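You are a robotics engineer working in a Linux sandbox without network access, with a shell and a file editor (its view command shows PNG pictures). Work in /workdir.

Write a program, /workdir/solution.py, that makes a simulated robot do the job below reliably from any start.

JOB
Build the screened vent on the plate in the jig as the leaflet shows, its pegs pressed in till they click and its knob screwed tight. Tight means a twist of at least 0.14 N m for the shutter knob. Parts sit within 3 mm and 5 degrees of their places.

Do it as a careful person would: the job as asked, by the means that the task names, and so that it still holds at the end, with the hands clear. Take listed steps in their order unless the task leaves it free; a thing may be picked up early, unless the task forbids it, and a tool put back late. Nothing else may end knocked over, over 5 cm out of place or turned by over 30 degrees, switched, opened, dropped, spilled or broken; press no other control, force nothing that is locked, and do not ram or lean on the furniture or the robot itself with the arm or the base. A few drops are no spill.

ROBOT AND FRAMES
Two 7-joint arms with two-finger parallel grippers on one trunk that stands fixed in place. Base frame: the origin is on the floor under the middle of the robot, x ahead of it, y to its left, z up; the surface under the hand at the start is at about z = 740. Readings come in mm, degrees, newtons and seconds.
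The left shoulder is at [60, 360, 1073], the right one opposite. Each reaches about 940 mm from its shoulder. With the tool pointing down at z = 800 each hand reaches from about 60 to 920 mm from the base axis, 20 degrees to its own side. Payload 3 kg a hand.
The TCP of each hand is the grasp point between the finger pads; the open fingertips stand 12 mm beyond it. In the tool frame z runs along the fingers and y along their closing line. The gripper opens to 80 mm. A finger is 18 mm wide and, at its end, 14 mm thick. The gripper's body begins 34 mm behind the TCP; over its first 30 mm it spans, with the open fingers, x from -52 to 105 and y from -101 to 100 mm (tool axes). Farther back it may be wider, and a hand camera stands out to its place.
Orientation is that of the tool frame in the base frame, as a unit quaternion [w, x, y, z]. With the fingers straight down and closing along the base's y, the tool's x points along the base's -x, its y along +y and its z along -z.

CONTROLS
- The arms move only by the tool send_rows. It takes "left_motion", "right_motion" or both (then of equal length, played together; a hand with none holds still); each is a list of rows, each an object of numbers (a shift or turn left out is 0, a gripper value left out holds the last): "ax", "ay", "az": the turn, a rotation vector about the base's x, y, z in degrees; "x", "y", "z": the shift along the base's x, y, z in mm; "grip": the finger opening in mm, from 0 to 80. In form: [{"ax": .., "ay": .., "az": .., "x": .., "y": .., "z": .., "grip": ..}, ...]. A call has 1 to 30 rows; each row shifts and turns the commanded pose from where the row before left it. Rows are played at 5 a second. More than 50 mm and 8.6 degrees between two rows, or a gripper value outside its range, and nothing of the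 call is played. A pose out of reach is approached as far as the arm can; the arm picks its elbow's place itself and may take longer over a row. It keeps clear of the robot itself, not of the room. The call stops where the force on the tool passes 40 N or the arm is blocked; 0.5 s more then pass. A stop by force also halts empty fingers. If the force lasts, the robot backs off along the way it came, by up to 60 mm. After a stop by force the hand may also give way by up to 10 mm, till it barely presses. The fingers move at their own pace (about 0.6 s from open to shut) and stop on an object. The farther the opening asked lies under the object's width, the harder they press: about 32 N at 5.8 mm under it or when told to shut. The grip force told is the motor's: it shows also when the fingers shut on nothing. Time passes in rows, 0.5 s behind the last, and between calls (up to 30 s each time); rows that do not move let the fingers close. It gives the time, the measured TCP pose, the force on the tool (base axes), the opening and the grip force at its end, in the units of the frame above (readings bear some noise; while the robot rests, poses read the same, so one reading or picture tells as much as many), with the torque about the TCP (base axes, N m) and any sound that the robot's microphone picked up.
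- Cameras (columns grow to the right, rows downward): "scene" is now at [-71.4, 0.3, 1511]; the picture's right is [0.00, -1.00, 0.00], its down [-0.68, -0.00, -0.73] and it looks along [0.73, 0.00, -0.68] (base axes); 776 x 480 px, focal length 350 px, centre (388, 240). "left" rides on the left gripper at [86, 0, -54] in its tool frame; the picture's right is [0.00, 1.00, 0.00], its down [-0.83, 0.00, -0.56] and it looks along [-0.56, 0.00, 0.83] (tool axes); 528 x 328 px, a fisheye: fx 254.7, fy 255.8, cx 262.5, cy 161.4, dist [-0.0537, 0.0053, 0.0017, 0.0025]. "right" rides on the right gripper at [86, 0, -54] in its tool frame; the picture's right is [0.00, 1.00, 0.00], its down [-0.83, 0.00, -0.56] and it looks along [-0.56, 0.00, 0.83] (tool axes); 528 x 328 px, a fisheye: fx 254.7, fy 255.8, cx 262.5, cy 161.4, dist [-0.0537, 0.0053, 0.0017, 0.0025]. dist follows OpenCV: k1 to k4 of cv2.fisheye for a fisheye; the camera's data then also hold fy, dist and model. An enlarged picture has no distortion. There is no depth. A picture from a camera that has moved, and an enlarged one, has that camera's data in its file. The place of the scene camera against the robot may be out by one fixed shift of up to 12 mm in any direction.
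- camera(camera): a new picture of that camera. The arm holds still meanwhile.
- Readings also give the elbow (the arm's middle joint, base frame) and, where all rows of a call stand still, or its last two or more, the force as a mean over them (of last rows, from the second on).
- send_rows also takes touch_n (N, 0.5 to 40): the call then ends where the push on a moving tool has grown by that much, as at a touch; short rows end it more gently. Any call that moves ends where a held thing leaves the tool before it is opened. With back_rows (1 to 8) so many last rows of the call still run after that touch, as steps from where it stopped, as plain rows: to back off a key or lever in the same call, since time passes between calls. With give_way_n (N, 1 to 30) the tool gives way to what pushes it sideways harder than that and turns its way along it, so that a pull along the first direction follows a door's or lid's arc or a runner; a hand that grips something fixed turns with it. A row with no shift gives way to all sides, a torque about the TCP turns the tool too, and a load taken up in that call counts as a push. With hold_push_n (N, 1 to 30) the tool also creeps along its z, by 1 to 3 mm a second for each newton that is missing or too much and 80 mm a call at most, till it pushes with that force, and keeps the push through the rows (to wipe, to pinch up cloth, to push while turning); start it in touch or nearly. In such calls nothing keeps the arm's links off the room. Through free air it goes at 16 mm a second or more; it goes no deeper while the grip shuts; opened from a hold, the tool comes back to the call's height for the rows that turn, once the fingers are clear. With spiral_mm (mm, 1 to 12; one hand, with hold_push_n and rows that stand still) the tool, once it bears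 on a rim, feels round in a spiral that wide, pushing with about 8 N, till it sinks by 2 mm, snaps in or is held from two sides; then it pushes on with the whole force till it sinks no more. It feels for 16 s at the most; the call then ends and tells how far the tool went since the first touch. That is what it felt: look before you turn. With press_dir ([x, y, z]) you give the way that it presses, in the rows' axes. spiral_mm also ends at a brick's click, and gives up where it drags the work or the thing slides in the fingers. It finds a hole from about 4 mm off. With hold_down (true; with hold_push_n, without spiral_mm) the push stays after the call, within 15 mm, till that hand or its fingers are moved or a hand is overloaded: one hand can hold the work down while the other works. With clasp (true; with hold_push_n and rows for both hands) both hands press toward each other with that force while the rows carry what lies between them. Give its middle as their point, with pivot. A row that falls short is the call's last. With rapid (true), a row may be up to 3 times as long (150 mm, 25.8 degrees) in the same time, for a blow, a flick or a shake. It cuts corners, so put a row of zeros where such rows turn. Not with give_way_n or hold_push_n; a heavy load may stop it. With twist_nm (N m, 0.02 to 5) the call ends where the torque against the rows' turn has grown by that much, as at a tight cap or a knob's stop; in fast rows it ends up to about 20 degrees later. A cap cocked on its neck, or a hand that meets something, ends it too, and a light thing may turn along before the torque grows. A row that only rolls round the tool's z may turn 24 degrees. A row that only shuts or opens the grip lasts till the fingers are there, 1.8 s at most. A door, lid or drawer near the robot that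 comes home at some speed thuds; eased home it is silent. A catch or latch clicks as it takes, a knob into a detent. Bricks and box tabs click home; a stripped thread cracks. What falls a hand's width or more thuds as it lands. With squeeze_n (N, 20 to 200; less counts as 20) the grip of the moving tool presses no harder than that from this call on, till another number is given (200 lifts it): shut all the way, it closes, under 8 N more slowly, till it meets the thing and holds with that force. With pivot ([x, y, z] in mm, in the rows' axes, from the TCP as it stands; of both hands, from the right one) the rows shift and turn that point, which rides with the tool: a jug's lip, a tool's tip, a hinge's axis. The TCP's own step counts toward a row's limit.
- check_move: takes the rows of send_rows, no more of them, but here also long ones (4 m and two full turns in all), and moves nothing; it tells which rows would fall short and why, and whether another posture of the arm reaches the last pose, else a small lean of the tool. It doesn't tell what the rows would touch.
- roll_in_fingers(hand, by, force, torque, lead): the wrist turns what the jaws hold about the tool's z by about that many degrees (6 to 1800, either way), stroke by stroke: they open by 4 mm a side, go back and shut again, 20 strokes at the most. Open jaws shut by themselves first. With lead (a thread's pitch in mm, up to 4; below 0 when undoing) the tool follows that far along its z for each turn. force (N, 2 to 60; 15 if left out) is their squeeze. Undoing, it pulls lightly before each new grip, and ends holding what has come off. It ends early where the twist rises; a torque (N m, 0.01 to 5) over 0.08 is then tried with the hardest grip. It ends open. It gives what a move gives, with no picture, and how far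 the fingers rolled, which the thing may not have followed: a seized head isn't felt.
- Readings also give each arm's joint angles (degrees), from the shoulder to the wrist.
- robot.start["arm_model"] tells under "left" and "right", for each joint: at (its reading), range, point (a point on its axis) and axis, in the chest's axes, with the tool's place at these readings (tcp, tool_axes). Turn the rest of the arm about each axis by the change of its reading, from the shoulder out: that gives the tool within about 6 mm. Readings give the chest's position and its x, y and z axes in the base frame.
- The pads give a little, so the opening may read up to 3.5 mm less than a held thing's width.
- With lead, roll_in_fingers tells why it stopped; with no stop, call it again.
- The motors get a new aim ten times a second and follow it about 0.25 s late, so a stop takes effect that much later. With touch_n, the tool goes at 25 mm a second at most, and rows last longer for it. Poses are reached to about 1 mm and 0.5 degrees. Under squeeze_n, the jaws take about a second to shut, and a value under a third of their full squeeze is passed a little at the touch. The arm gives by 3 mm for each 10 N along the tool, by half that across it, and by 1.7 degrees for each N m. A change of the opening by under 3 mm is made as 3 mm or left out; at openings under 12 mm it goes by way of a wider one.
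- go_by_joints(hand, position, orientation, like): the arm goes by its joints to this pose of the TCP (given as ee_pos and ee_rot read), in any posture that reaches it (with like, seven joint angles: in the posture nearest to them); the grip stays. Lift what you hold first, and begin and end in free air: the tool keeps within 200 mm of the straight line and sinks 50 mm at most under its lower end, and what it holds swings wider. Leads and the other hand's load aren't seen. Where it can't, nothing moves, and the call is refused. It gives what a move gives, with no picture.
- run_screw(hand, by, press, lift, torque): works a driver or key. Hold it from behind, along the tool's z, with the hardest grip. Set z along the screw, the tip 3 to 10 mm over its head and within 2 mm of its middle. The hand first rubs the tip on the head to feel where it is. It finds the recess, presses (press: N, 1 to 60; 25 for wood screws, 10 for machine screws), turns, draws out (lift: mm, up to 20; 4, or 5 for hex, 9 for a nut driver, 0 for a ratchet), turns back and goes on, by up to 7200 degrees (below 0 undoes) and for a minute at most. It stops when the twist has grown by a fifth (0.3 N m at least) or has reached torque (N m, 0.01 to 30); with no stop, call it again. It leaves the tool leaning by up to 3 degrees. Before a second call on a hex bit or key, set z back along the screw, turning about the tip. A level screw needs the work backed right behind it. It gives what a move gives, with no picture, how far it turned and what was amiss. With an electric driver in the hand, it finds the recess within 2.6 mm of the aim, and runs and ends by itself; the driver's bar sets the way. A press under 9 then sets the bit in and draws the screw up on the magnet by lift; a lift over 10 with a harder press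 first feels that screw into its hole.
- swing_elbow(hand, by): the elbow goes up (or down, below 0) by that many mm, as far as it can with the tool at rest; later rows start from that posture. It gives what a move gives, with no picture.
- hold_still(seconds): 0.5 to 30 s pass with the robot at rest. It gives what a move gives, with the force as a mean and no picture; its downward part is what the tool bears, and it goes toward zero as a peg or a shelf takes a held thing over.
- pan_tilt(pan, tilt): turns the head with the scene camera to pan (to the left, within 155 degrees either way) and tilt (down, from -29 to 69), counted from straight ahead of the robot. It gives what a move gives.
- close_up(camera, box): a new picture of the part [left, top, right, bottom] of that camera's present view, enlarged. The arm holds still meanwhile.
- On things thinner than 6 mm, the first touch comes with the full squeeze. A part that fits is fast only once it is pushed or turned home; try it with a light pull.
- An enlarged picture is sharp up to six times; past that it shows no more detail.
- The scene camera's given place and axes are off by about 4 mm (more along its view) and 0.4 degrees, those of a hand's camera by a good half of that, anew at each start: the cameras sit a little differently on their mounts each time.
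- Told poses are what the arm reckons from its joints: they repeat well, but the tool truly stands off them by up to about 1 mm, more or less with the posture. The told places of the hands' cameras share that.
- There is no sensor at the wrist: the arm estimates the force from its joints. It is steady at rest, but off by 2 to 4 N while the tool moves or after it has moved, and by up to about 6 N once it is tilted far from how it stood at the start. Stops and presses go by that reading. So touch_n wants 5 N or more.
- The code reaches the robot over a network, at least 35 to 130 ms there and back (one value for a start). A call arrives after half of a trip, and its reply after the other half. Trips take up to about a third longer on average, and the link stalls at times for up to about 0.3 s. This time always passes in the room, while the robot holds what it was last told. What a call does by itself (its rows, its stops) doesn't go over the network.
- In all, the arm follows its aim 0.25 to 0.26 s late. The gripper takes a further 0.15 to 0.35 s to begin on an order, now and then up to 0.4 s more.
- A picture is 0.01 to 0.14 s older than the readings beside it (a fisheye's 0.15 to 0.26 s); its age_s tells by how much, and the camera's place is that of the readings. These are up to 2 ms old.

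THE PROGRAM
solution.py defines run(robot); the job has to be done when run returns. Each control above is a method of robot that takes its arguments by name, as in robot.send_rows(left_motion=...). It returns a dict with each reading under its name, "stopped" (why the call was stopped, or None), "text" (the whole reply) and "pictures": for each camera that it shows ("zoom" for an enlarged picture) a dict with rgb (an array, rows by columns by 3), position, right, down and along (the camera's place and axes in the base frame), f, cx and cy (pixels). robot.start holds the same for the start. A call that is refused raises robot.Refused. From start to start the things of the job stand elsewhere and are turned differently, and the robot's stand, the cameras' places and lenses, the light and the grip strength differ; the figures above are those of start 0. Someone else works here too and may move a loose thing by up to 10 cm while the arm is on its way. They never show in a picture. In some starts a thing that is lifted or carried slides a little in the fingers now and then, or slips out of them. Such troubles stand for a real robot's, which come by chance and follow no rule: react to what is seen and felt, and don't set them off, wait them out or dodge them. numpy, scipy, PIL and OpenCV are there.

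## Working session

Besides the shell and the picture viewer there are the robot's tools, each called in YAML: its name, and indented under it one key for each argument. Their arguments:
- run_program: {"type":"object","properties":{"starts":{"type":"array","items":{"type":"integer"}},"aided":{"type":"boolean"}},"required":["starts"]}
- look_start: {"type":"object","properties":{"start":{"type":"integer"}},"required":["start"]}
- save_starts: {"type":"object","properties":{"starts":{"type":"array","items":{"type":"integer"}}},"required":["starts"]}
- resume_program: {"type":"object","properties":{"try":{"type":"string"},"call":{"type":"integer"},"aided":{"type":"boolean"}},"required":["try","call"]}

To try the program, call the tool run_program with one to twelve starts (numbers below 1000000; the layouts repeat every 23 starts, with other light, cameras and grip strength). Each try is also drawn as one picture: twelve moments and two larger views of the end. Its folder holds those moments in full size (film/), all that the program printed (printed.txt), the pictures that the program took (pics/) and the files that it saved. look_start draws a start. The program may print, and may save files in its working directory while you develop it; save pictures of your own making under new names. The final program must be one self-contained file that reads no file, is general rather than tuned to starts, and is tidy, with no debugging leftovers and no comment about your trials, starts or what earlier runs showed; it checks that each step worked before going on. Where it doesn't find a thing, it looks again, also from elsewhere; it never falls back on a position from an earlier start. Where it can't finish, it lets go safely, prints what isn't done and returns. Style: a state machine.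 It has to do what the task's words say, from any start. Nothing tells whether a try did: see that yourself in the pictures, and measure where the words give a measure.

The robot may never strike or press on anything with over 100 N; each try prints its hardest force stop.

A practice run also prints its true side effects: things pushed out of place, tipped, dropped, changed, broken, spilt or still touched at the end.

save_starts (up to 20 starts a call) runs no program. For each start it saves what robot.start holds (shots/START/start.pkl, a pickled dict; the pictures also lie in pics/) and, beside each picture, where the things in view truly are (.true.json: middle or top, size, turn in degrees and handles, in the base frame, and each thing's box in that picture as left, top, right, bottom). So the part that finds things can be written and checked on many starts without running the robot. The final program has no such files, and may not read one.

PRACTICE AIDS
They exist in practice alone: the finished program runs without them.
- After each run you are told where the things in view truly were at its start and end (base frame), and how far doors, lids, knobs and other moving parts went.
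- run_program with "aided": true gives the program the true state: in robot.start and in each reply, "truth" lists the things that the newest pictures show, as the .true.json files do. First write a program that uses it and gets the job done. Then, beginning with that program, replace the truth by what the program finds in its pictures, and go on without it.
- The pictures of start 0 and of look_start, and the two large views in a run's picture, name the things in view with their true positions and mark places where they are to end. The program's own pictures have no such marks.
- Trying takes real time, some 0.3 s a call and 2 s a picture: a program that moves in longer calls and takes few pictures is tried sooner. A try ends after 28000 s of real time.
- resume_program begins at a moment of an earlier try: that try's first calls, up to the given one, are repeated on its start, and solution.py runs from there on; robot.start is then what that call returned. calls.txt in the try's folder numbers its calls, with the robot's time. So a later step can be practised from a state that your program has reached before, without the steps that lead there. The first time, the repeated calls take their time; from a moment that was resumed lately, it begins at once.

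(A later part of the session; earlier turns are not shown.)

```bash
cd /workdir && cat src/g_handling.py src/f_grasps.py
```

```text
# ---------------------------------------------------------------- taking and putting down

HOVER = 45.0
STAGING_COST, TIGHT_COST = 4.0, 6.0
STAGES = [np.array([x, y, TABLE_HEIGHT]) for x in (480, 420, 540) for y in range(-330, 331, 55)]


def grasps_to_carry(part):
    if part.shape is PEG:
        return peg_grasps_to_carry(part.pose)
    if part.shape is KNOB:
        return round_grasps(19, 31, range(-60, 61, 15))
    depths = {SCREEN: (4.2,), SHUTTER: (9.5, 7), GUIDE: (14, 9, 5)}[part.shape]
    return bar_grasps(part.shape, depths, (0,) if part.shape is SCREEN else (0, -8, 8, -14, 14))


def last_grasps(grasps, endings):
    """For each hand, the grasps that serve best at the goal."""
    return {hand: grasps.best(costs, 25) for hand, (costs, _) in endings.items()}


def still_there(part, seen):
    """Whether a fit bears out where a part was just measured; from low down a pale peg shows few of its edges."""
    least = HABITS[part.shape].least_score * (0.45 if part.shape is PEG else 0.7)
    return seen.share > least and apart(seen.pose, part.pose)[0] < 5


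def as_tilted(part, t):
    """The pose in which a part, tilted as it is now, touches the table where it is to lie at pose t."""
    rotation = t[:3, :3] @ laid_flat(part.shape, part.pose)[:3, :3].T @ part.pose[:3, :3]
    lowest = part.shape.boxes.at(pose(rotation=rotation)).corners()[..., 2].min()
    return pose((*t[:2, 3], TABLE_HEIGHT - lowest), rotation)


class Handling:
    """Plans and makes the moves that bring a part from one place to another."""

    def __init__(self, bench):
        self.bench = bench

    def rate(self, hand, grasps, part, t=None):
        """Rates grasps of a part at a pose, or else where it lies, where each miss asks for more room."""
        t, margin = (part.pose, min(part.misses, 2)) if t is None else (t, 0)
        return rate(hand, grasps, t, self.bench.boxes(part).grown(margin) + TABLE, part.shape.boxes)

    def endings(self, part, grasps, goals):
        """For each hand, each grasp's least cost at the goals (pairs of pose and cost), and which goal that is."""
        table = {hand: np.array([self.rate(hand, grasps, part, t) + cost for t, cost in goals])
                 for hand in self.bench.hands}
        return {hand: (grasps.costs + costs.min(0), costs.argmin(0)) for hand, costs in table.items()}

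    def plan_direct(self, part, grasps, goals, endings):
        plans = []
        for hand, (costs, which) in endings.items():
            costs = costs + self.rate(hand, grasps, part)
            i = costs.argmin()
            plans.append(Plan(costs[i], hand, grasps.tools[i], grasps.widths[i], grasps.openings[i],
                              goals[which[i]][0]))
        return cheapest(plans)

    def free_stages(self, part):
        """Poses on the table, near the robot, where the part would lie well clear of everything."""
        yaws = range(0, 360, 30)
        others, places = self.bench.boxes(part), []
        for place in sorted(STAGES, key=lambda place: abs(place[1] - part.middle[1] / 2) + 3 * abs(place[0] - 480)):
            poses = np.array([lying(part.shape, place, yaw) for yaw in yaws])
            poses = poses[part.shape.boxes.clearance(poses, others, 50) >= 50]
            places += [poses] if len(poses) else []
        return places

    def plan_by_stages(self, part, lasts):
        """The best move to a free place where the part can be taken anew with one of the last grasps of a hand."""
        carry = grasps_to_carry(part)
        firsts = {hand: carry.best(carry.costs + self.rate(hand, carry, part), 40)
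                  for hand in self.bench.hands}
        plans = []
        for rank, poses in enumerate(self.free_stages(part)[:14]):
            for t in poses:
                onward = min(np.min(last.costs + self.rate(hand, last, part, t), initial=np.inf)
                             for hand, last in lasts.items())
                goals = (0, t), (2, as_tilted(part, t))
                for (hand, first), (extra, goal) in itertools.product(firsts.items(), goals):
                    if np.isfinite(onward) and len(first.costs):
                        costs = first.costs + self.rate(hand, first, part, goal)
                        i = costs.argmin()
                        cost = costs[i] + extra + onward + 0.1 * rank + apart(part.pose, t)[1] / 400
                        plans.append(Plan(cost, hand, first.tools[i], first.widths[i], first.openings[i], goal))
            if rank >= 2 and np.isfinite(cheapest(plans).cost):
                break
        return cheapest(plans)

    def tightness(self, part, carry, t=None):
        """The least cost of taking a part at a pose, or else where it lies."""
        return min(np.min(carry.costs + self.rate(hand, carry, part, t)) for hand in self.bench.hands)

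    def free_runs(self, part):
        """For each way in which a part can be slid to a place where it can be taken: the best length and its cost."""
        others, carry, runs = self.bench.boxes(part), grasps_to_carry(part), np.arange(20, 141, 15)
        carry, leeway = carry.best(carry.costs, 200), min(part.shape.boxes.clearance(part.pose, others)[0], 0) - 4
        for way in map(direction, range(0, 360, 15)):
            ends = np.array([shifted(part.pose, way * run) for run in runs])
            rooms = part.shape.boxes.clearance(ends, others)
            costs = [self.tightness(part, carry, t) + run / 40 - room / 6 for t, run, room in
                     zip(ends[np.minimum.accumulate(rooms) > leeway], runs, rooms)]
            if np.isfinite(costs).any():
                yield way, runs[np.argmin(costs)], min(costs)

    def plan_push(self, part):
        """The best push out of a tight place, from the plan's grasp to its goal; a peg may be hooked by its head."""
        obstacles, pushers, plans = self.bench.boxes(part).grown(-1.5) + TABLE, pointing_poses((0, -1, 1)), []
        corners, centre = part.corners, np.average(part.boxes.middle, 0, part.boxes.half.prod(1))
        levels = [corners[:, 2].min() + 0.22 * np.ptp(corners[:, 2])] + [part.pose[2, 3] + 4.2] * (part.shape is PEG)
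        for (way, run, cost), (hooked, level) in itertools.product(self.free_runs(part), enumerate(levels)):
            along, across = np.abs(way @ pushers.tools[:, :3, :2]).T
            behind = np.max((centre - corners[corners[:, 2] > level]) @ way)
            behind += 2 + (9 - 5 * hooked) * along + pushers.widths / 2 * across
            starts = pose((*centre[:2], level)) @ pushers.tools
            starts[:, :3, 3] -= np.outer(behind, way)
            sweeps = pushers._replace(tools=starts)
            for hand in self.bench.hands:
                costs = np.zeros(len(starts))
                for by in np.linspace(0, run + 2, 5):
                    costs = np.maximum(costs, rate(hand, sweeps, pose(way * by), obstacles, NOTHING))
                    i = np.argmin(costs + pushers.costs)
                    if by > min(run, 45):
                        plans.append(Plan(costs[i] + pushers.costs[i] + cost + 3 * hooked + 5 * (by < run), hand,
                                          starts[i], 0, pushers.openings[i], shifted(starts[i], way * by)))
        return cheapest(plans)

    def push(self, part, plan):
        hand, way = plan.hand, plan.goal[:3, 3] - plan.grasp[:3, 3]
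        self.bench.travel(hand, raised(plan.grasp, HOVER))
        view = hand.look(part.boxes.grown(8).corners())
        seen = self.see_thing(view, part, part.pose)
        if not still_there(part, seen):
            return
        hand.grip(plan.opening)
        start = shifted(plan.grasp, (seen.pose[:3, 3] - part.pose[:3, 3]) * [1, 1, 0])
        hand.shift(view.tool, raised(start, 12), 12, touch_n=12)
        if hand.correct(start, 2, touch_n=8):
            raise Trouble(f"the fingers met something beside the {part.shape.name}")
        log('   pushing from', fmt(hand.tool), fmt(start))
        hand.move(shifted(hand.aim, way), 3, touch_n=9)
        part.pose = shifted(part.pose, (hand.tool[:3, 3] - start[:3, 3]) * [1, 1, 0])
        hand.move(shifted(hand.aim, -2 * unit(way)), 2)
        hand.move(raised(hand.aim, HOVER), 12)

    def move_neighbour(self, part):
        """Puts aside the nearest loose part that can be taken, if one lies close by; tells whether it did."""
        for other in self.bench.loose(part, 110):
            self.bench.locate(other)
            carry = grasps_to_carry(other)
            plan = self.plan_by_stages(other, dict.fromkeys(self.bench.hands, carry.best(carry.costs, 25)))
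            if np.isfinite(plan.cost):
                self.stage(other, plan)
                return True
        return False

    def make_room(self, part):
        """Finds a part, and gets it out of a place that is too tight for the fingers or where they kept failing."""
        self.bench.locate(part)
        for _ in range(6):
            cost = self.tightness(part, grasps_to_carry(part)) + 2 * TIGHT_COST * (part.misses >= 2)
            plan = self.plan_push(part) if cost > TIGHT_COST else Plan()
            log('   tight', round(cost, 1))
            if plan.cost < cost:
                neighbours, part.misses = self.bench.loose(part, 40), 0
                self.push(part, plan)
                self.bench.take_stock(neighbours)
            elif np.isfinite(cost) or not self.move_neighbour(part):
                return
            self.bench.locate(part)

    def see_thing(self, view, thing, expected, hand=None):
        """Fits a standing thing in one view, close to where it is expected."""
        small = thing.shape.turned
        freedom = (3, 3, 0.3, 0.2, 0.2, 4) if small else (3, 3, 2 if thing.shape is SCREEN else 0.1, 0.05, 0.05, 2)
        held = hand.load.at(view.tool).grown(1) if hand else NOTHING
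        return fit(thing.shape, expected, [view], self.bench.blockers(thing) + held, freedom)

    def see_held(self, hand, margin=8):
        """Measures how the part sits in the fingers; gives the view."""
        hand.check_hold()
        view = hand.look(hand.load.at(hand.tool).grown(margin).corners())
        shape, expected = hand.part.shape, view.tool @ inverse(hand.grasp)
        freedom = (3, 1, 3, 1, 4, 1) if shape not in (PEG, KNOB) else (1.5, 0.5, 1.5, 0.1, 0.1, 0.1)
        seen = fit(shape, expected, [view], NOTHING, freedom, 2.5, view.tool[:3, :3])
        log('   held', fmt(seen), 'moved', fmt(inverse(expected) @ seen.pose))
        if seen.share > 0.7 * HABITS[shape].least_score:
            hand.grasp = inverse(seen.pose) @ view.tool
        return view

    def close_in(self, part, seen, plan, unloaded):
        """Brings the open fingers exactly to a thin part, without bearing on what it lies on."""
        hand = plan.hand
        for _ in range(3):
            if hand.reading("contact_force")[2] > unloaded + 3.5:
                hand.move(raised(hand.aim, 1.5), 1.5, rest=1)
                return
            view = hand.look(part.boxes.grown(8).corners())
            seen = self.see_thing(view, part, seen).pose
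            lack = (seen @ plan.grasp - view.tool)[:3, 3]
            if abs(lack[2]) < 0.5 and np.linalg.norm(lack) < 1.2:
                return
            hand.shift(view.tool, shifted(view.tool, 0.8 * lack), 2, touch_n=9)

    def pick(self, part, plan):
        """Takes a part and lifts it a little; false if it no longer lay as planned."""
        hand = plan.hand
        if hand.gap < 70:
            hand.grip(80)
        self.bench.travel(hand, raised(part.pose @ plan.grasp, HOVER))
        view = hand.look(part.boxes.grown(8).corners())
        seen = self.see_thing(view, part, part.pose)
        part.misses += 1
        if not still_there(part, seen):
            return False
        hand.grip(plan.opening)
        target = seen.pose @ plan.grasp
        hand.shift(view.tool, raised(target, 12), 12, touch_n=12)
        unloaded = hand.reading("contact_force")[2]
        if hand.correct(target, 2.5, touch_n=9) and apart(hand.tool, target)[0] > 2.5:
            raise Trouble(f"the fingers met something beside the {part.shape.name}")
        if part.shape is SCREEN:
            self.close_in(part, seen.pose, plan, unloaded)
        hand.grip(0)
        if not -4 < hand.gap - plan.width < 2.5:
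            raise Trouble(f"the fingers missed the {part.shape.name}")
        hand.part, hand.grasp, part.misses = part, plan.grasp, 0
        stopped = hand.move(raised(hand.aim, 25), 6)
        if stopped:
            raise Trouble(stopped)
        self.see_held(hand)
        return True

    def let_go(self, hand, opening):
        part = hand.part
        part.put(hand.tool @ inverse(hand.grasp))
        hand.part = None
        hand.grip(opening)
        hand.move(raised(hand.aim, HOVER), 12)

    def set_down(self, plan):
        """Lays the held part on the table at the plan's goal."""
        hand, part = plan.hand, plan.hand.part
        target = plan.goal @ hand.grasp
        self.bench.travel(hand, raised(target, HOVER))
        hand.correct(raised(target, 8), 12, touch_n=12)
        hand.correct(raised(target, 1.2), 1.5, touch_n=6)
        self.let_go(hand, plan.opening + 4)
        part.pose = plan.goal

    def recover(self, hand):
        """Gets a hand clear after a step that did not work; what it still holds goes back to where it lay."""
        part = hand.part
        if part and hand.gap < 3:
            last = hand.tool @ inverse(hand.grasp)
            hand.part, part.pose = None, raised(last, part.pose[2, 3] - last[2, 3])
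        if not hand.part and 0.5 < hand.gap < 70:
            hand.grip(hand.gap + 6)
        hand.aim = hand.tool
        if hand.tool[2, 3] < TABLE_HEIGHT + 130:
            hand.move(raised(hand.aim, HOVER), 10)
        if hand.part:
            self.set_down(Plan(hand=hand, opening=hand.gap + 6, goal=part.pose))

    def stage(self, part, plan):
        if self.pick(part, plan):
            self.set_down(plan)

    def fetch(self, part, grasps, goals):
        """Takes a part so that it can go to one of the goals, laying it down and taking it anew if that is better."""
        endings = self.endings(part, grasps, goals)
        for attempt in range(6):
            self.make_room(part)
            direct = self.plan_direct(part, grasps, goals, endings)
            floor = min(costs.min() for costs, _ in endings.values())
            staged = Plan()
            if direct.cost > floor + STAGING_COST * (1 + attempt):
                staged = self.plan_by_stages(part, last_grasps(grasps, endings))
            if staged.cost + STAGING_COST < direct.cost:
                self.stage(part, staged)
            elif np.isinf(direct.cost):
                part.misses += 1
                raise Trouble(f"the {part.shape.name} cannot be taken where it lies")
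            elif self.pick(part, direct):
                return direct
        raise Trouble(f"the {part.shape.name} could not be taken")

    def clear_away(self, part, grasps, goals):
        """Moves a part to a free place from which it can go on to one of the goals."""
        self.make_room(part)
        plan = self.plan_by_stages(part, last_grasps(grasps, self.endings(part, grasps, goals)))
        if np.isinf(plan.cost):
            part.misses += 1
            raise Trouble(f"the {part.shape.name} cannot be taken where it lies")
        self.stage(part, plan)

    def line_up(self, hand, base, goal, tolerance):
        """Brings the held part to a pose given in the frame of a standing thing, seeing both in one picture."""
        seen = base.pose
        for attempt in range(4):
            view = self.see_held(hand, 25)
            seen = self.see_thing(view, base, seen, hand).pose
            target = seen @ goal @ hand.grasp
            corners = hand.load.corners().reshape(-1, 3)
            lack = apply(target, corners) - apply(view.tool, corners)
            log('   lack', lack.mean(0).round(2), np.abs(lack).max(0).round(2))
            if np.abs(lack / (1, 1, 2)).max() < tolerance:
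                return
            stopped = hand.shift(view.tool, between(view.tool, target, 1 if attempt == 0 else 0.8)[0], 4, touch_n=10)
            if stopped:
                raise Trouble(stopped)

    def lower(self, hand, floor, pace=1.5, beyond=7.0):
        """Lowers the held part till it bears; gives how far its origin then is above the floor."""
        def height():
            return (hand.tool @ inverse(hand.grasp))[2, 3] - floor

        hand.move(raised(hand.aim, -max(height(), 0) - beyond), pace, touch_n=6)
        hand.check_hold()
        log('   height', round(height(), 1))
        return height()

    def plan_at(self, t, grasps, without=()):
        """The best of the grasps, with either hand, of something that stays where it is."""
        obstacles, plans = self.bench.boxes(*without) + TABLE, []
        for hand in self.bench.hands:
            costs = grasps.costs + rate(hand, grasps, t, obstacles, NOTHING)
            i = costs.argmin()
            plans.append(Plan(costs[i], hand, grasps.tools[i], grasps.widths[i], grasps.openings[i], t))
        if np.isinf(cheapest(plans).cost):
            raise Trouble("the fingers cannot get there")
        return cheapest(plans)

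# ---------------------------------------------------------------- grasps

TIP_CENTRE, TIP_RADIUS = np.array([0, 0, 7.0]), 4.5
BODY = PALM + WRIST + CAMERA_BODY


class Grasps(NamedTuple):
    """Tool poses in a part's frame, the part's width there, the opening to come with, and what each costs."""
    tools: np.ndarray
    widths: np.ndarray
    openings: np.ndarray
    costs: np.ndarray

    @classmethod
    def of(cls, entries):
        return cls(*(np.array(column) for column in zip(*entries)))

    def best(self, costs, count):
        """The cheapest few at the given costs."""
        order = np.argsort(costs)[:count]
        order = order[np.isfinite(costs[order])]
        return Grasps(self.tools[order], self.widths[order], self.openings[order], costs[order])


class Plan(NamedTuple):
    """Which hand takes a part how, and the pose that it is to bring it to."""
    cost: float = np.inf
    hand: Hand = None
    grasp: np.ndarray = None
    width: float = 0.0
    opening: float = 0.0
    goal: np.ndarray = None


def cheapest(plans):
    return min(plans, key=lambda plan: plan.cost, default=Plan())


def fingertips_at(point, rotation):
    """The tool pose that has the lowest line of the pads at the point."""
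    drop = TIP_RADIUS + 4.25 * abs(rotation[2, 0])
    return pose(np.add(point, Z * drop) - rotation @ TIP_CENTRE, rotation)


def bar_grasps(shape, depths, rolls=(0,)):
    """Grasps across a long part's width, leaning about the closing line.

    The first depth is the best, and so are grasps from which the hand's camera looks down on an end of the part.
    """
    length, width, high = 2 * shape.boxes.half[0]
    entries = []
    for share, lean, flip, depth, roll in itertools.product(
            np.clip(np.linspace(-0.45, 0.45, 11), -0.42, 0.42), range(-40, 41, 10), (0, 180), depths, rolls):
        tool = fingertips_at((share * length, 0, high - depth), turn(X * roll) @ turn(Y * lean) @ turn(Z * flip) @ DOWN)
        marks = apply(inverse(tool @ CAMERA_MOUNT), [(side * (length / 2 - 25), 0, high) for side in SIDES])
        blind = not any(abs(down) < 0.68 * ahead for _, down, ahead in marks) or (tool @ CAMERA_MOUNT)[2, 3] < 55
        cost = (share / 0.25) ** 2 + (lean / 28) ** 2 + (roll / 6) ** 2 + 2 * (1 - depth / depths[0]) + 1.5 * blind
        entries += [(tool, width, width + slack, cost + (slack < 8)) for slack in (5, 9)]
    return Grasps.of(entries)


def round_grasps(height, width, leans):
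    """Grasps of something round that stands upright, with the fingertips at the given height."""
    return Grasps.of((fingertips_at(Z * height, turn(Z * yaw) @ turn(Y * lean) @ DOWN), width, width + slack,
                      (lean / 28) ** 2 + (slack < 8))
                     for yaw in range(0, 360, 15) for lean in leans for slack in (6, 12))


def peg_grasps_to_insert():
    """Grasps of the head that slant toward the tip, with the camera behind the head."""
    back = inverse(lying(PEG, (0, 0), 0))
    return Grasps.of((back @ fingertips_at((-1, 0, TABLE_HEIGHT + 1.5), turn(Y * lean) @ turn(Z * 180) @ DOWN),
                      16, 16 + slack, ((lean - 28) / 8) ** 2 + (slack < 8))
                     for lean in (22, 28, 32) for slack in (6, 10))


def peg_grasps_to_carry(peg):
    """Grasps of a lying peg by its head, by its shank or, more or less askew, by its two ends."""
    holds = [(Z * z, depth, skew, width, width + abs(skew) / 4, (skew / 14) ** 2 + 1.5 * (depth < 6))
             for z, width, depth in ((0, 16, 6), (0, 16, 3.5), (-13, 8, 4.3), (-20, 8, 3.3)) for skew in (-20, 0, 20)]
    holds += [((0, aside + np.clip(skew / 10, -2, 2), -15), 4.3, skew + 90, PEG_LONG - (skew / 17) ** 2,
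               PEG_LONG - (skew / 17) ** 2, 2 + (skew / 18) ** 2 + abs(aside) / 3)
              for skew in range(-40, 41, 5) for aside in (-4, -2, 0, 2, 4) if abs(aside) <= 5 - abs(skew) / 8]
    entries, back, along = [], inverse(peg), heading(peg[:3, 2])
    for (middle, depth, yaw, width, span, cost), lean, flip, slack in itertools.product(
            holds, (-45, -30, -15, 0, 15, 30, 45), (0, 180), (6, 10)):
        rotation = turn(Z * (along + yaw)) @ turn(Y * lean) @ turn(Z * flip) @ DOWN
        point = np.maximum(apply(peg, middle) - Z * depth, (-np.inf, -np.inf, TABLE_HEIGHT + 1))
        tool = back @ fingertips_at(point, rotation)
        entries.append((tool, width, span + slack, cost + (lean / 28) ** 2 + (slack < 8)))
    return Grasps.of(entries)


def rate(hand, grasps, t, obstacles, own):
    """The cost of each grasp of a part at pose t, by reach and clearance; infinite where it cannot be made."""
    tools = t @ grasps.tools
    costs = hand.strain(tools) if len(tools) else np.zeros(0)
    for opening in np.unique(grasps.openings):
        some = np.isfinite(costs) & (grasps.openings == opening)
        if some.any():
            fingers = finger_boxes(opening)
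            below = fingers.clearance(tools[some], obstacles, 1)
            aside = fingers.clearance(raised(tools[some], 4), obstacles, 4)
            body = BODY.clearance(tools[some], obstacles + own.at(t), 14)
            costs[some] += np.where((below > 0.1) & (aside > 0.8) & (body > 2.5),
                                    0.7 * (4 - aside) + ((14 - body) / 8) ** 2, np.inf)
    return costs


def pointing_poses(sides=(0,)):
    """Poses that have the lowest point of the shut fingers (side 0), or of one open finger, at the origin."""
    entries = []
    for yaw, lean, side in itertools.product(range(0, 360, 15), (-30, -20, -12, 0, 12, 20, 28, 34, 40), sides):
        rotation = turn(Z * yaw) @ turn(Y * lean) @ DOWN
        tip = rotation[:, 0] * [4.25, 4.25, 0] * np.sign(lean) + 47 * side * rotation[:, 1]
        entries.append((fingertips_at(tip, rotation), 14 if side else 28, 80 * abs(side), (lean / 20) ** 2 + abs(side)))
    return Grasps.of(entries)
```

```bash
cd /workdir && cat src/d_arms.py; cat dev/harness.py dev/lg dev/st dev/stub dev/build.py dev/ed.py
```

```text
# ---------------------------------------------------------------- arms


class Trouble(Exception):
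    """A step that did not work."""


class OutOfReach(Trouble):
    """A move that the arm could not finish from its posture."""


@contextlib.contextmanager
def reported(step):
    """Prints the trouble that ends a step, instead of passing it on."""
    try:
        yield
    except Trouble as trouble:
        print(f"{step}: {trouble}")
        log('TROUBLE', trouble)


EASY_JOINTS = [0, 0, 0, 130, 0, 50, 0]
SHOULDER = np.array([60, 360, 1073.0])
UPPER_ARM, FOREARM, FOREARM_KINK, WRIST_BACK, WRIST_ASIDE = 326.6, 392.8, 12.1, 207.0, 88.0
LONGEST_STRETCH = 714.0
DOWN = np.diag([-1.0, 1.0, -1.0])
PICTURE_SIZES = {"scene": (776, 480), "left": (528, 328), "right": (528, 328)}


def leaning(yaw, lean=0.0, toward=0.0):
    """A tool that points down, turned by the yaw, with its tip then leaned toward a heading."""
    return turn(np.cross(direction(toward), Z) * lean) @ turn(Z * yaw) @ DOWN


def camera_pose(picture):
    axes = np.column_stack([picture["right"], picture["down"], picture["along"]])
    return pose(picture["position"], Rotation.from_matrix(axes).as_matrix())


class Link:
    """The robot, with its newest readings."""

    def __init__(self, robot):
        self.robot, self.readings, self.lenses = robot, robot.start, robot.start["pictures"]
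        self.heard = set()

    def call(self, control, **arguments):
        try:
            self.readings = getattr(self.robot, control)(**arguments)
        except self.robot.Refused as refusal:
            raise Trouble(f"{control} was refused: {refusal}") from refusal
        self.heard |= {sound for sound in ("click", "snap", "crack") if sound in str(self.readings.get("heard"))}
        return self.readings

    def zoom(self, name, camera, points):
        """An enlarged picture that takes in the points, from the camera at the given pose."""
        lens, size = self.lenses[name], np.array(PICTURE_SIZES[name])
        local = apply(inverse(camera), points)
        if "dist" in lens:
            angle = np.arctan2(np.hypot(local[:, :1], local[:, 1:2]), local[:, 2:])
            uv = unit(local[:, :2]) * angle * (1 + lens["dist"][0] * angle ** 2 + lens["dist"][1] * angle ** 4)
        else:
            uv = local[:, :2] / np.maximum(local[:, 2:], 1)
        uv = uv * lens["f"] + [lens["cx"], lens["cy"]]
        box = np.concatenate([np.clip(uv.min(0), 0, size - 40), np.clip(uv.max(0), 40, size)])
        try:
            return self.robot.close_up(camera=name, box=[int(edge) for edge in box])["pictures"]["zoom"]
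        except self.robot.Refused as refusal:
            raise Trouble(f"no picture: {refusal}") from refusal


class Hand:
    """One arm with its gripper and camera."""

    def __init__(self, link, side):
        self.link, self.side, self.sign = link, side, 1 if side == "left" else -1
        self.shoulder = SHOULDER * [1, self.sign, 1]
        self.home = pose((380, 540 * self.sign, 980), DOWN)
        self.aim, self.camera_error = self.tool, np.eye(4)
        self.part, self.grasp = None, None

    def reading(self, name):
        return np.array(self.link.readings[f"{self.side}_{name}"], float)

    @property
    def tool(self):
        return pose(self.reading("ee_pos"), Rotation.from_quat(np.roll(self.reading("ee_rot"), -1)).as_matrix())

    @property
    def gap(self):
        return float(self.reading("finger_gap"))

    @property
    def load(self):
        """The boxes of what the hand holds, in the tool frame."""
        return self.part.shape.boxes.at(inverse(self.grasp)) if self.part else NOTHING

    def outward(self, point):
        return heading(point - self.shoulder)

    def posture(self, tools):
        """With the elbow up: shoulder-to-wrist distance, the wrist's bend, its sideways part, and its roll."""
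        tools = np.reshape(tools, (-1, 4, 4))
        along = tools[:, :3, 2]
        flange = tools[:, :3, 3] - WRIST_BACK * along - self.shoulder
        out = unit(flange * [1, 1, 0])
        ahead = unit(out - (along - Z) * dot(out, along) / np.maximum(1 - along[:, 2:], 1e-3))
        across, offset = np.cross(along, ahead), ahead
        for _ in range(3):
            wrist = flange - WRIST_ASIDE * offset
            stretch = np.linalg.norm(wrist, axis=1, keepdims=True)
            line_of_arm = wrist / stretch
            cosine = (FOREARM ** 2 + stretch ** 2 - UPPER_ARM ** 2) / (2 * FOREARM * stretch)
            dip = np.arccos(np.clip(cosine, -1, 1)) + np.radians(FOREARM_KINK)
            forearm = line_of_arm * np.cos(dip) - unit(Z - line_of_arm * line_of_arm[:, 2:]) * np.sin(dip)
            bend, aside = dot(forearm, ahead), dot(forearm, across)
            offset = unit(ahead * (np.maximum(bend, 0) + 0.15) + across * aside)
        roll = self.sign * heading(np.einsum("kji,kj->ki", tools[:, :3, :3], -offset))
        return stretch[:, 0], bend[:, 0], aside[:, 0], wrap(roll + 45) - 45

    def strain(self, tools):
        """How awkward each pose is for the arm: 0 is easy, infinite is out of reach."""
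        stretch, bend, aside, roll = self.posture(tools)
        possible = ((stretch < LONGEST_STRETCH) & (stretch > 250) & (np.abs(roll + 45) < 152)
                    & ((bend > 0.05) | (self.sign * aside > 0.08)))
        cost = (np.maximum(stretch - 700, 0) / 10) ** 2 + (np.maximum(np.abs(roll + 45) - 130, 0) / 20) ** 2
        return np.where(possible, cost + 4 * np.maximum(-bend, 0), np.inf)

    def play(self, rows, **options):
        """Sends rows; gives the reason if they were stopped."""
        for first in range(0, len(rows), 30):
            reply = self.link.call("send_rows", **{f"{self.side}_motion": rows[first:first + 30]}, **options)
            if reply["stopped"]:
                self.aim = self.tool
                return reply["stopped"]
        return None

    def follow(self, path, pace=30.0, turn_pace=7.5, rest=0, **options):
        """Moves through closely spaced poses, easing in and out; the paces are per row."""
        path = np.array([self.aim, *path])
        shifts, turns = (np.linalg.norm(step, axis=1) for step in steps(path))
        clock = np.append(0, np.cumsum(np.maximum(shifts / pace, turns / turn_pace) + 1e-9))
        count = int(np.ceil(clock[-1])) + 2
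        speeds = np.minimum(np.minimum(np.arange(count), np.arange(count)[::-1]) * 0.4 + 0.3, 1)
        places = np.interp(np.cumsum(speeds) / speeds.sum() * clock[-1], clock, np.arange(len(path)))
        firsts = np.minimum(places.astype(int), len(path) - 2)
        poses = [between(path[i], path[i + 1], place - i)[0] for i, place in zip(firsts, places)]
        rows = [dict(zip(("x", "y", "z", "ax", "ay", "az"), map(float, step)))
                for step in np.hstack(steps([self.aim, *poses]))]
        self.aim = path[-1]
        return self.play(rows + [{}] * rest, **options)

    def move(self, target, pace=30.0, **options):
        return self.follow([target], pace, **options)

    def shift(self, start, target, pace, **options):
        """Moves the tool, which was found to stand at the start, by what it lacks of the target."""
        return self.move(target @ inverse(start) @ self.aim, pace, rest=1, **options)

    def correct(self, target, pace, **options):
        return self.shift(self.tool, target, pace, **options)

    def rub(self, first, second, sink):
        """Swings the tool round an ellipse with the given half axes, about its aim, while the aim sinks."""
        shares = np.linspace(0, 1, 73)[1:, None]
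        swing = np.sin(6 * np.pi * shares) * first + np.cos(6 * np.pi * shares) * second
        shifts = swing * np.minimum(1, 5 * np.minimum(shares, 1 - shares)) - Z * sink * np.minimum(1, 0.5 + shares)
        stopped = self.follow([shifted(self.aim, shift) for shift in shifts], 1.6)
        if stopped:
            raise Trouble(stopped)

    def check_hold(self):
        if self.gap < 3:
            raise Trouble(f"the {self.part.shape.name} has left the fingers")

    def route(self, target, obstacles):
        """The lowest and straightest way to the target that keeps within reach and clear of the obstacles."""
        boxes, shares, ways = hand_boxes(self.gap) + self.load, np.linspace(0, 1, 31), []
        for rise, pull, spin in itertools.product((0, 20, 45, 80, 130), (0, 60, 150, 260), (0, -1, 1)):
            across = between(raised(self.aim, rise), raised(target, rise), shares, spin)
            inward = unit((self.shoulder - across[:, :3, 3]) * [1, 1, 0])
            across[:, :3, 3] += inward * pull * np.sin(np.pi * shares)[:, None]
            if np.abs(np.diff(self.posture(across)[3])).max() > 150:
                continue
            faults = (np.isinf(self.strain(across[1:-1])).sum()
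                      + 3 * (12 - boxes.clearance(across, obstacles, 12).min()))
            ways.append((faults, [*across, target]))
            if not faults:
                break
        faults, way = min(ways, key=lambda entry: entry[0], default=(np.inf, None))
        if faults > 30:
            raise Trouble("there is no free way")
        return way

    @property
    def wound_up(self):
        """Whether the upper arm has gone round into a posture that leaves its joints little room."""
        return np.abs(self.reading("joint angles")[[0, 2]]).max() > 105

    def unwind(self):
        """Goes home by the joints, into an easy posture."""
        self.link.call("go_by_joints", hand=self.side, position=self.home[:3, 3].tolist(), like=EASY_JOINTS,
                       orientation=np.roll(Rotation.from_matrix(self.home[:3, :3]).as_quat(), 1).tolist())
        self.aim = self.tool

    def travel(self, target, obstacles):
        if abs(np.prod(np.sin(np.radians(self.reading("joint angles")[1:3])))) > 0.3:
            self.link.call("swing_elbow", hand=self.side, by=200)
        self.aim = self.tool
        stopped = self.follow(self.route(target, obstacles), 22 if self.part else 45, rest=1)
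        distance, angle = apart(self.tool, target)
        log('joints', self.side, self.reading("joint angles").round().tolist(), np.round(self.posture(self.tool), 2).ravel().tolist())
        if stopped or distance > 10 or angle > 4:
            self.aim = self.tool
            raise (Trouble(stopped) if stopped else OutOfReach(f"the {self.side} hand fell short by {distance:.0f} mm"))

    def grip(self, opening):
        rows = [{"grip": float(np.clip(opening, 0, 80))}]
        if self.play(rows):
            self.play(rows)

    def look(self, points):
        """An enlarged view of the points, as far as they lie within 38 degrees of their middle."""
        camera = self.tool @ CAMERA_MOUNT @ self.camera_error
        rays = unit(np.reshape(points, (-1, 3)) - camera[:3, 3])
        middle = unit(rays.mean(0))
        rays = [turn(least_turn(middle, ray) * min(1, 38 / (angle_between(middle, ray) + 1e-6))) @ middle
                for ray in rays]
        picture = self.link.zoom(self.side, camera, camera[:3, 3] + rays)
        told = camera_pose(picture)
        tool = told @ inverse(CAMERA_MOUNT)
        return View(picture, told @ self.camera_error, (finger_boxes(self.gap).grown(0.7) + PALM).at(tool), tool)

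    def calibrate(self):
        """Finds how the camera sits on its mount from where it sees the fingertips, if they show well enough."""
        self.camera_error = np.eye(4)
        fingers, freedom = finger_shape(self.gap), (3, 3, 4, 0.25, 0.25, 0.25)
        corners = [Boxes.spanning((-11, 11, side * (self.gap / 2 - 4), side * (self.gap / 2 + 20), -10, 14)).corners()
                   for side in SIDES]
        pictures = [self.link.zoom(self.side, CAMERA_MOUNT, box[0]) for box in corners]
        views = [View(picture, np.eye(4)) for picture in pictures]
        best = best_of(fit(fingers, pose(guess), views, freedom=freedom, reach=1.5)
                       for guess in itertools.product((-3, 0, 3), (-3, 0, 3), (-5, 0, 5)))
        best = fit(fingers, best.pose, views, freedom=freedom, reach=0.8)
        if best.score > 0.45:
            self.camera_error = inverse(best.pose)
        log('calibrated', round(best.score, 2))
"""dev only: logs calls, draws fits, saves state for resume"""
import sys,time,pickle,os,traceback,contextlib
import core
from core import *
LOG=open('log.txt','w',buffering=1); N=[0]; DRAWN=[]; DEPTH=[0]; TRUTH=[None]
def log(*a): print('%4d'%N[0],' '*DEPTH[0],*a,file=LOG)
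core.log=log
def fmt(a):
    if isinstance(a,np.ndarray):
        if a.shape==(4,4): return '<%.1f %.1f %.1f y%.1f z%s>'%(*a[:3,3],heading(a[:3,1])-90,np.round(a[:3,2],2).tolist())
        return str(np.round(a,1).tolist()) if a.size<7 else 'arr'
    if isinstance(a,Thing): return a.shape.name+fmt(a.pose)
    if isinstance(a,Shape): return a.name
    if isinstance(a,Hand): return a.side
    if isinstance(a,Fit): return 'Fit %.2f/%.2f %s'%(a.score,a.share,fmt(a.pose))
    if isinstance(a,Plan): return 'Plan %.1f %s g%s op%.0f goal%s'%(a.cost,fmt(a.hand),fmt(a.grasp),a.opening,fmt(a.goal))
    if isinstance(a,(float,np.floating)): return '%.2f'%a
    if isinstance(a,(bool,np.bool_,int,str,type(None))): return str(a)
    if isinstance(a,(list,tuple)) and len(a)<4 and type(a) in (list,tuple): return '['+', '.join(map(fmt,a))+']'
    return '.'
class Proxy:
    def __init__(s,r): s.r=r; s.start=r.start; s.Refused=r.Refused
    def __getattr__(s,n):
        if n.startswith('__') or n=='r': raise AttributeError(n)
        def f(**k):
            N[0]+=1; r=getattr(s.r,n)(**k)
            if n!='close_up':
                h='left' if 'left_motion' in k or k.get('hand')=='left' else 'right'
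                o={a:b for a,b in k.items() if not a.endswith('motion')}
                extra=[l for l in r['text'].split('\n') if not l.startswith(('left_','right_','clock','chest','head','left joints','right joints')) and l.strip()]
                if o or r['stopped'] or any(w in r['text'] for w in ('heard','click','thud','crack','short')) or VERBOSE:
                    log('  >',n,h,len(k.get(h+'_motion',[])),o,r[h+'_ee_pos'],'F',r[h+'_contact_force'],'T',r[h+'_torque'],'gap',r[h+'_finger_gap'],' | '.join(extra)[:260])
            if 'heard' in r['text'] and not SEEN: SEEN.append(1); log('KEYS',{k:v for k,v in r.items() if not k.startswith(('left','right','chest','text','truth','pictures'))})
            if r.get('truth'): TRUTH[0]=r['truth']
            return r
        return f
VERBOSE=False; SEEN=[]
def trace(owner,names):
    for n in names.split():
        def mk(f,n):
            def g(*a,**k):
                args=' '.join(fmt(x) for x in list(a)+list(k.values()) if fmt(x)!='.'); t0=time.process_time()
                if n.lower() not in QUIET: log(n,args)
                DEPTH[0]+=1
                try: r=f(*a,**k)
                finally: DEPTH[0]-=1
                if r is not None and fmt(r)!='.': log(' =',n if n in QUIET else '',fmt(r),'(%.0fs)'%(time.process_time()-t0) if time.process_time()-t0>4 else '')
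                return r
            return g
        if hasattr(owner,n): setattr(owner,n,mk(getattr(owner,n),n))
QUIET=set('recognise plan_direct plan_by_stages see_held see_thing'.split())
_fit=core.fit
def fit2(shape,start,views,blockers=NOTHING,*a,**k):
    F=_fit(shape,start,views,blockers,*a,**k)
    for v in views:
        b=v.__dict__.setdefault('best',{})
        if shape.name not in b or F.score>b[shape.name][1].score: b[shape.name]=(shape,F,blockers)
    return F
core.fit=fit2
_init=View.__init__
def flush(keep=0):
    os.makedirs('v',exist_ok=True)
    while len(DRAWN)>keep:
        n,v=DRAWN.pop(0); im=rgb_of(v); txt=str(n)
        for sh,F,bl in v.__dict__.get('best',{}).values(): draw(im,v,sh,F.pose,blockers=bl); txt+=' %s %.2f'%(sh.name[:3],F.score)
        cv2.imwrite('v/%04d.jpg'%n,label(im,txt)[...,::-1])
        if v.tool is not None: pickle.dump(dict(rgb=rgb_of(v),f=v.f,cx=v.centre[0],cy=v.centre[1],camera=v.camera,tool=v.tool,blockers=(v.blockers.middle,v.blockers.axes,v.blockers.half),best={k:(F.pose,F.score) for k,(s,F,b) in v.__dict__.get('best',{}).items()},truth=v.truth),open('v/%04d.pkl'%n,'wb')) if KEEP else None
KEEP=True
def init2(s,*a,**k): _init(s,*a,**k); s.truth=TRUTH[0]; DRAWN.append((N[0],s)); flush(12)
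View.__init__=init2
class P(pickle.Pickler):
    def persistent_id(s,o): return ('S',o.name) if isinstance(o,Shape) else ('R',) if isinstance(o,Proxy) else None
def save(job): P(open('state%d.pkl'%N[0],'wb')).dump(job)
def load(path,n,robot):
    class U(pickle.Unpickler):
        def persistent_load(s,i): return robot if i[0]=='R' else getattr(core,i[1].upper())
    N[0]=n; return U(open('/workdir/runs/%s/state%d.pkl'%(path,n),'rb')).load()
trace(Bench,'measure take_stock')
trace(Hand,"calibrate"); trace(Handling,"plan_push push plan_direct plan_by_stages see_thing plan_at pick set_down let_go line_up fetch"); core.fmt=fmt
@contextlib.contextmanager
def session():
    try: yield
    except Exception: log(traceback.format_exc()); print(traceback.format_exc()[-600:])
    finally: flush()
def truth(name,near=None):
    L=[t for t in TRUTH[0] or [] if name in t['name']]
    if not L: return None
    t=min(L,key=lambda t:np.linalg.norm(np.array(t['centre'])-near)) if near is not None else L[0]
    return '%s yaw%s tilt%s %s'%(t['centre'],t['yaw'],t['tilt'],t['foot_top_z'])
core.truth=truth
def again(j,f,*a):
    for k in range(3):
        try: return f(*a)
        except Trouble as e:
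            log('TROUBLE',e)
            for h in j.bench.hands:
                if h.part and h.gap>5: raise
                if h.part:
                    p=h.part; h.part=None; h.move(raised(h.aim,40),12); h.grip(80)

_step=Job.step
def step(s,state):
    s.now=state; log('STATE',state.name); save(s); return _step(s,state)
Job.step=step
def go(robot,run=None,n=None):
  with session():
    if run: j=load(run,n,Proxy(robot)); j.bench.link.readings=robot.start; j.work(j.now)
    else: Job(Proxy(robot)).work()
def twist_test():
    "after tightening: log torque against angle"
    _t=Job.tighten
    def t(j):
        r=_t(j); part=j.knob.part; plan=j.plan_strokes(pose(part.pose[:3,3]*[1,1,0]+Z*(j.jig.pose[2,3]+SHUTTER_THICK))); h=plan.hand
        j.bench.travel(h,raised(plan.goal@plan.grasp,HOVER)); view=h.look(part.boxes.grown(60).corners())
        axis=j.handling.see_thing(view,part,plan.goal).pose[:3,3]; h.grip(plan.opening); h.shift(view.tool,pose(axis)@plan.grasp,5,touch_n=9); h.grip(0); t0=h.tool
        for by in [0]+[1.5]*6+[4]*8+[-4]*3:
            h.follow([turned(h.aim,-Z*by,axis)],turn_pace=3,rest=3); h.look(square(axis,40)); h.play([{}]*2)
            log('tw',round(apart(t0,h.tool)[1],1),h.reading('torque'),h.reading('finger_force'),h.gap,truth('knob'),truth('shutter'),j.bench.link.readings.get('heard'))
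        h.grip(plan.opening); h.move(raised(h.aim,HOVER),12); return r
    Job.tighten=t
#!/bin/bash
# lg RUN [from] [to]
cat /workdir/runs/$1*/log.txt | awk -v a=${2:-0} -v b=${3:-99999} '($1+0>=a && $1+0<=b) || $1+0==0' | grep -v -E "locate | joints |swing_elbow|measure [a-z]*<[^>]*>$|=  True|= True|fetch |line_up |^ +[0-9]+ += +Plan|^    [a-z~]|^ +[~^]" | sed -e 's/ z\[-\?0.0, -\?0.0, 1.0\]//g' -e 's/send_rows //' -e 's/  */ /g' | cut -c1-${W:-190}
#!/bin/bash
# st RUN : states and troubles
for d in /workdir/runs/$1*; do echo -n "$(basename $d): "; grep -E "STATE|TROUBLE|go_by_joints|Traceback|its limit" $d/log.txt | awk '{ if ($2=="STATE") { if ($3!=p) printf "%s:%s ",$1,$3; else printf "%s ",$1; p=$3 } else if ($2=="TROUBLE") printf "[T%s] ",$1; else if ($0~/its limit/) printf "[F%s] ",$1; else if ($0~/Traceback/) printf "[CRASH] "; else printf "[J%s] ",$1 } END{print ""}'; done
#!/bin/bash
# stub ["'RUN',N"]
printf "import sys; sys.path.insert(0,'/workdir/dev')\nfrom harness import *\ndef run(robot): go(robot${1:+,$1})\n" > /workdir/solution.py
"concatenates src into the final solution.py, without the log lines"
import glob,re,ast,sys
parts=[open(f).read().strip('\n') for f in sorted(glob.glob('/workdir/src/[a-z]_*.py'))]
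s='\n\n\n'.join(parts)+'\n'
s=''.join(l for l in s.splitlines(True) if not re.match(r'\s*log\(',l))
s=re.sub(r'[ \t]+\n','\n',s); s=re.sub(r'\n{4,}','\n\n\n',s)
tree=ast.parse(s)
for i,l in enumerate(s.splitlines(),1):
    if len(l)>120: print('long',i,len(l),l.strip()[:70])
    if re.search(r'\b(log|fmt|truth)\(',l): print('DEV',i,l)
names=[n.id for n in ast.walk(tree) if isinstance(n,ast.Name) and isinstance(n.ctx,ast.Load)]+[n.attr for n in ast.walk(tree) if isinstance(n,ast.Attribute) and isinstance(n.ctx,ast.Load)]
for n in ast.walk(tree):
    if isinstance(n,(ast.FunctionDef,ast.ClassDef)) and n.name not in names and not n.name.startswith('__') and n.name!='run': print('unused',n.name)
    if isinstance(n,ast.FunctionDef):
        loads={m.id for m in ast.walk(n) if isinstance(m,ast.Name) and isinstance(m.ctx,ast.Load)}
        for m in ast.walk(n):
            if isinstance(m,ast.Name) and isinstance(m.ctx,ast.Store) and m.id not in loads and m.id!='_': print('unused local',n.name,m.id)
        for a in n.args.args:
            if a.arg not in loads and a.arg not in('self','cls'): print('unused arg',n.name,a.arg)
for n in tree.body:
    if isinstance(n,ast.Assign):
        for m in ast.walk(n.targets[0]):
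            if isinstance(m,ast.Name) and m.id not in names: print('unused const',m.id)
open(sys.argv[1] if len(sys.argv)>1 else '/workdir/solution.py','w').write(s); print(len(s.splitlines()),'lines')
def sub(f,a,b,n=1):
    f=f if '/' in f else [x for x in __import__('glob').glob('/workdir/src/%s_*.py'%f)][0]
    s=open(f).read(); assert s.count(a)>=1,(f,a); open(f,'w').write(s.replace(a,b) if n==0 else s.replace(a,b,n))
def cut(f,a,z,b):
    "replace from the start of a up to the start of z (or the end)"
    f=f if '/' in f else [x for x in __import__('glob').glob('/workdir/src/%s_*.py'%f)][0]
    s=open(f).read(); i=s.index(a); k=s.index(z,i+1) if z else len(s); open(f,'w').write(s[:i]+b+s[k:])
```

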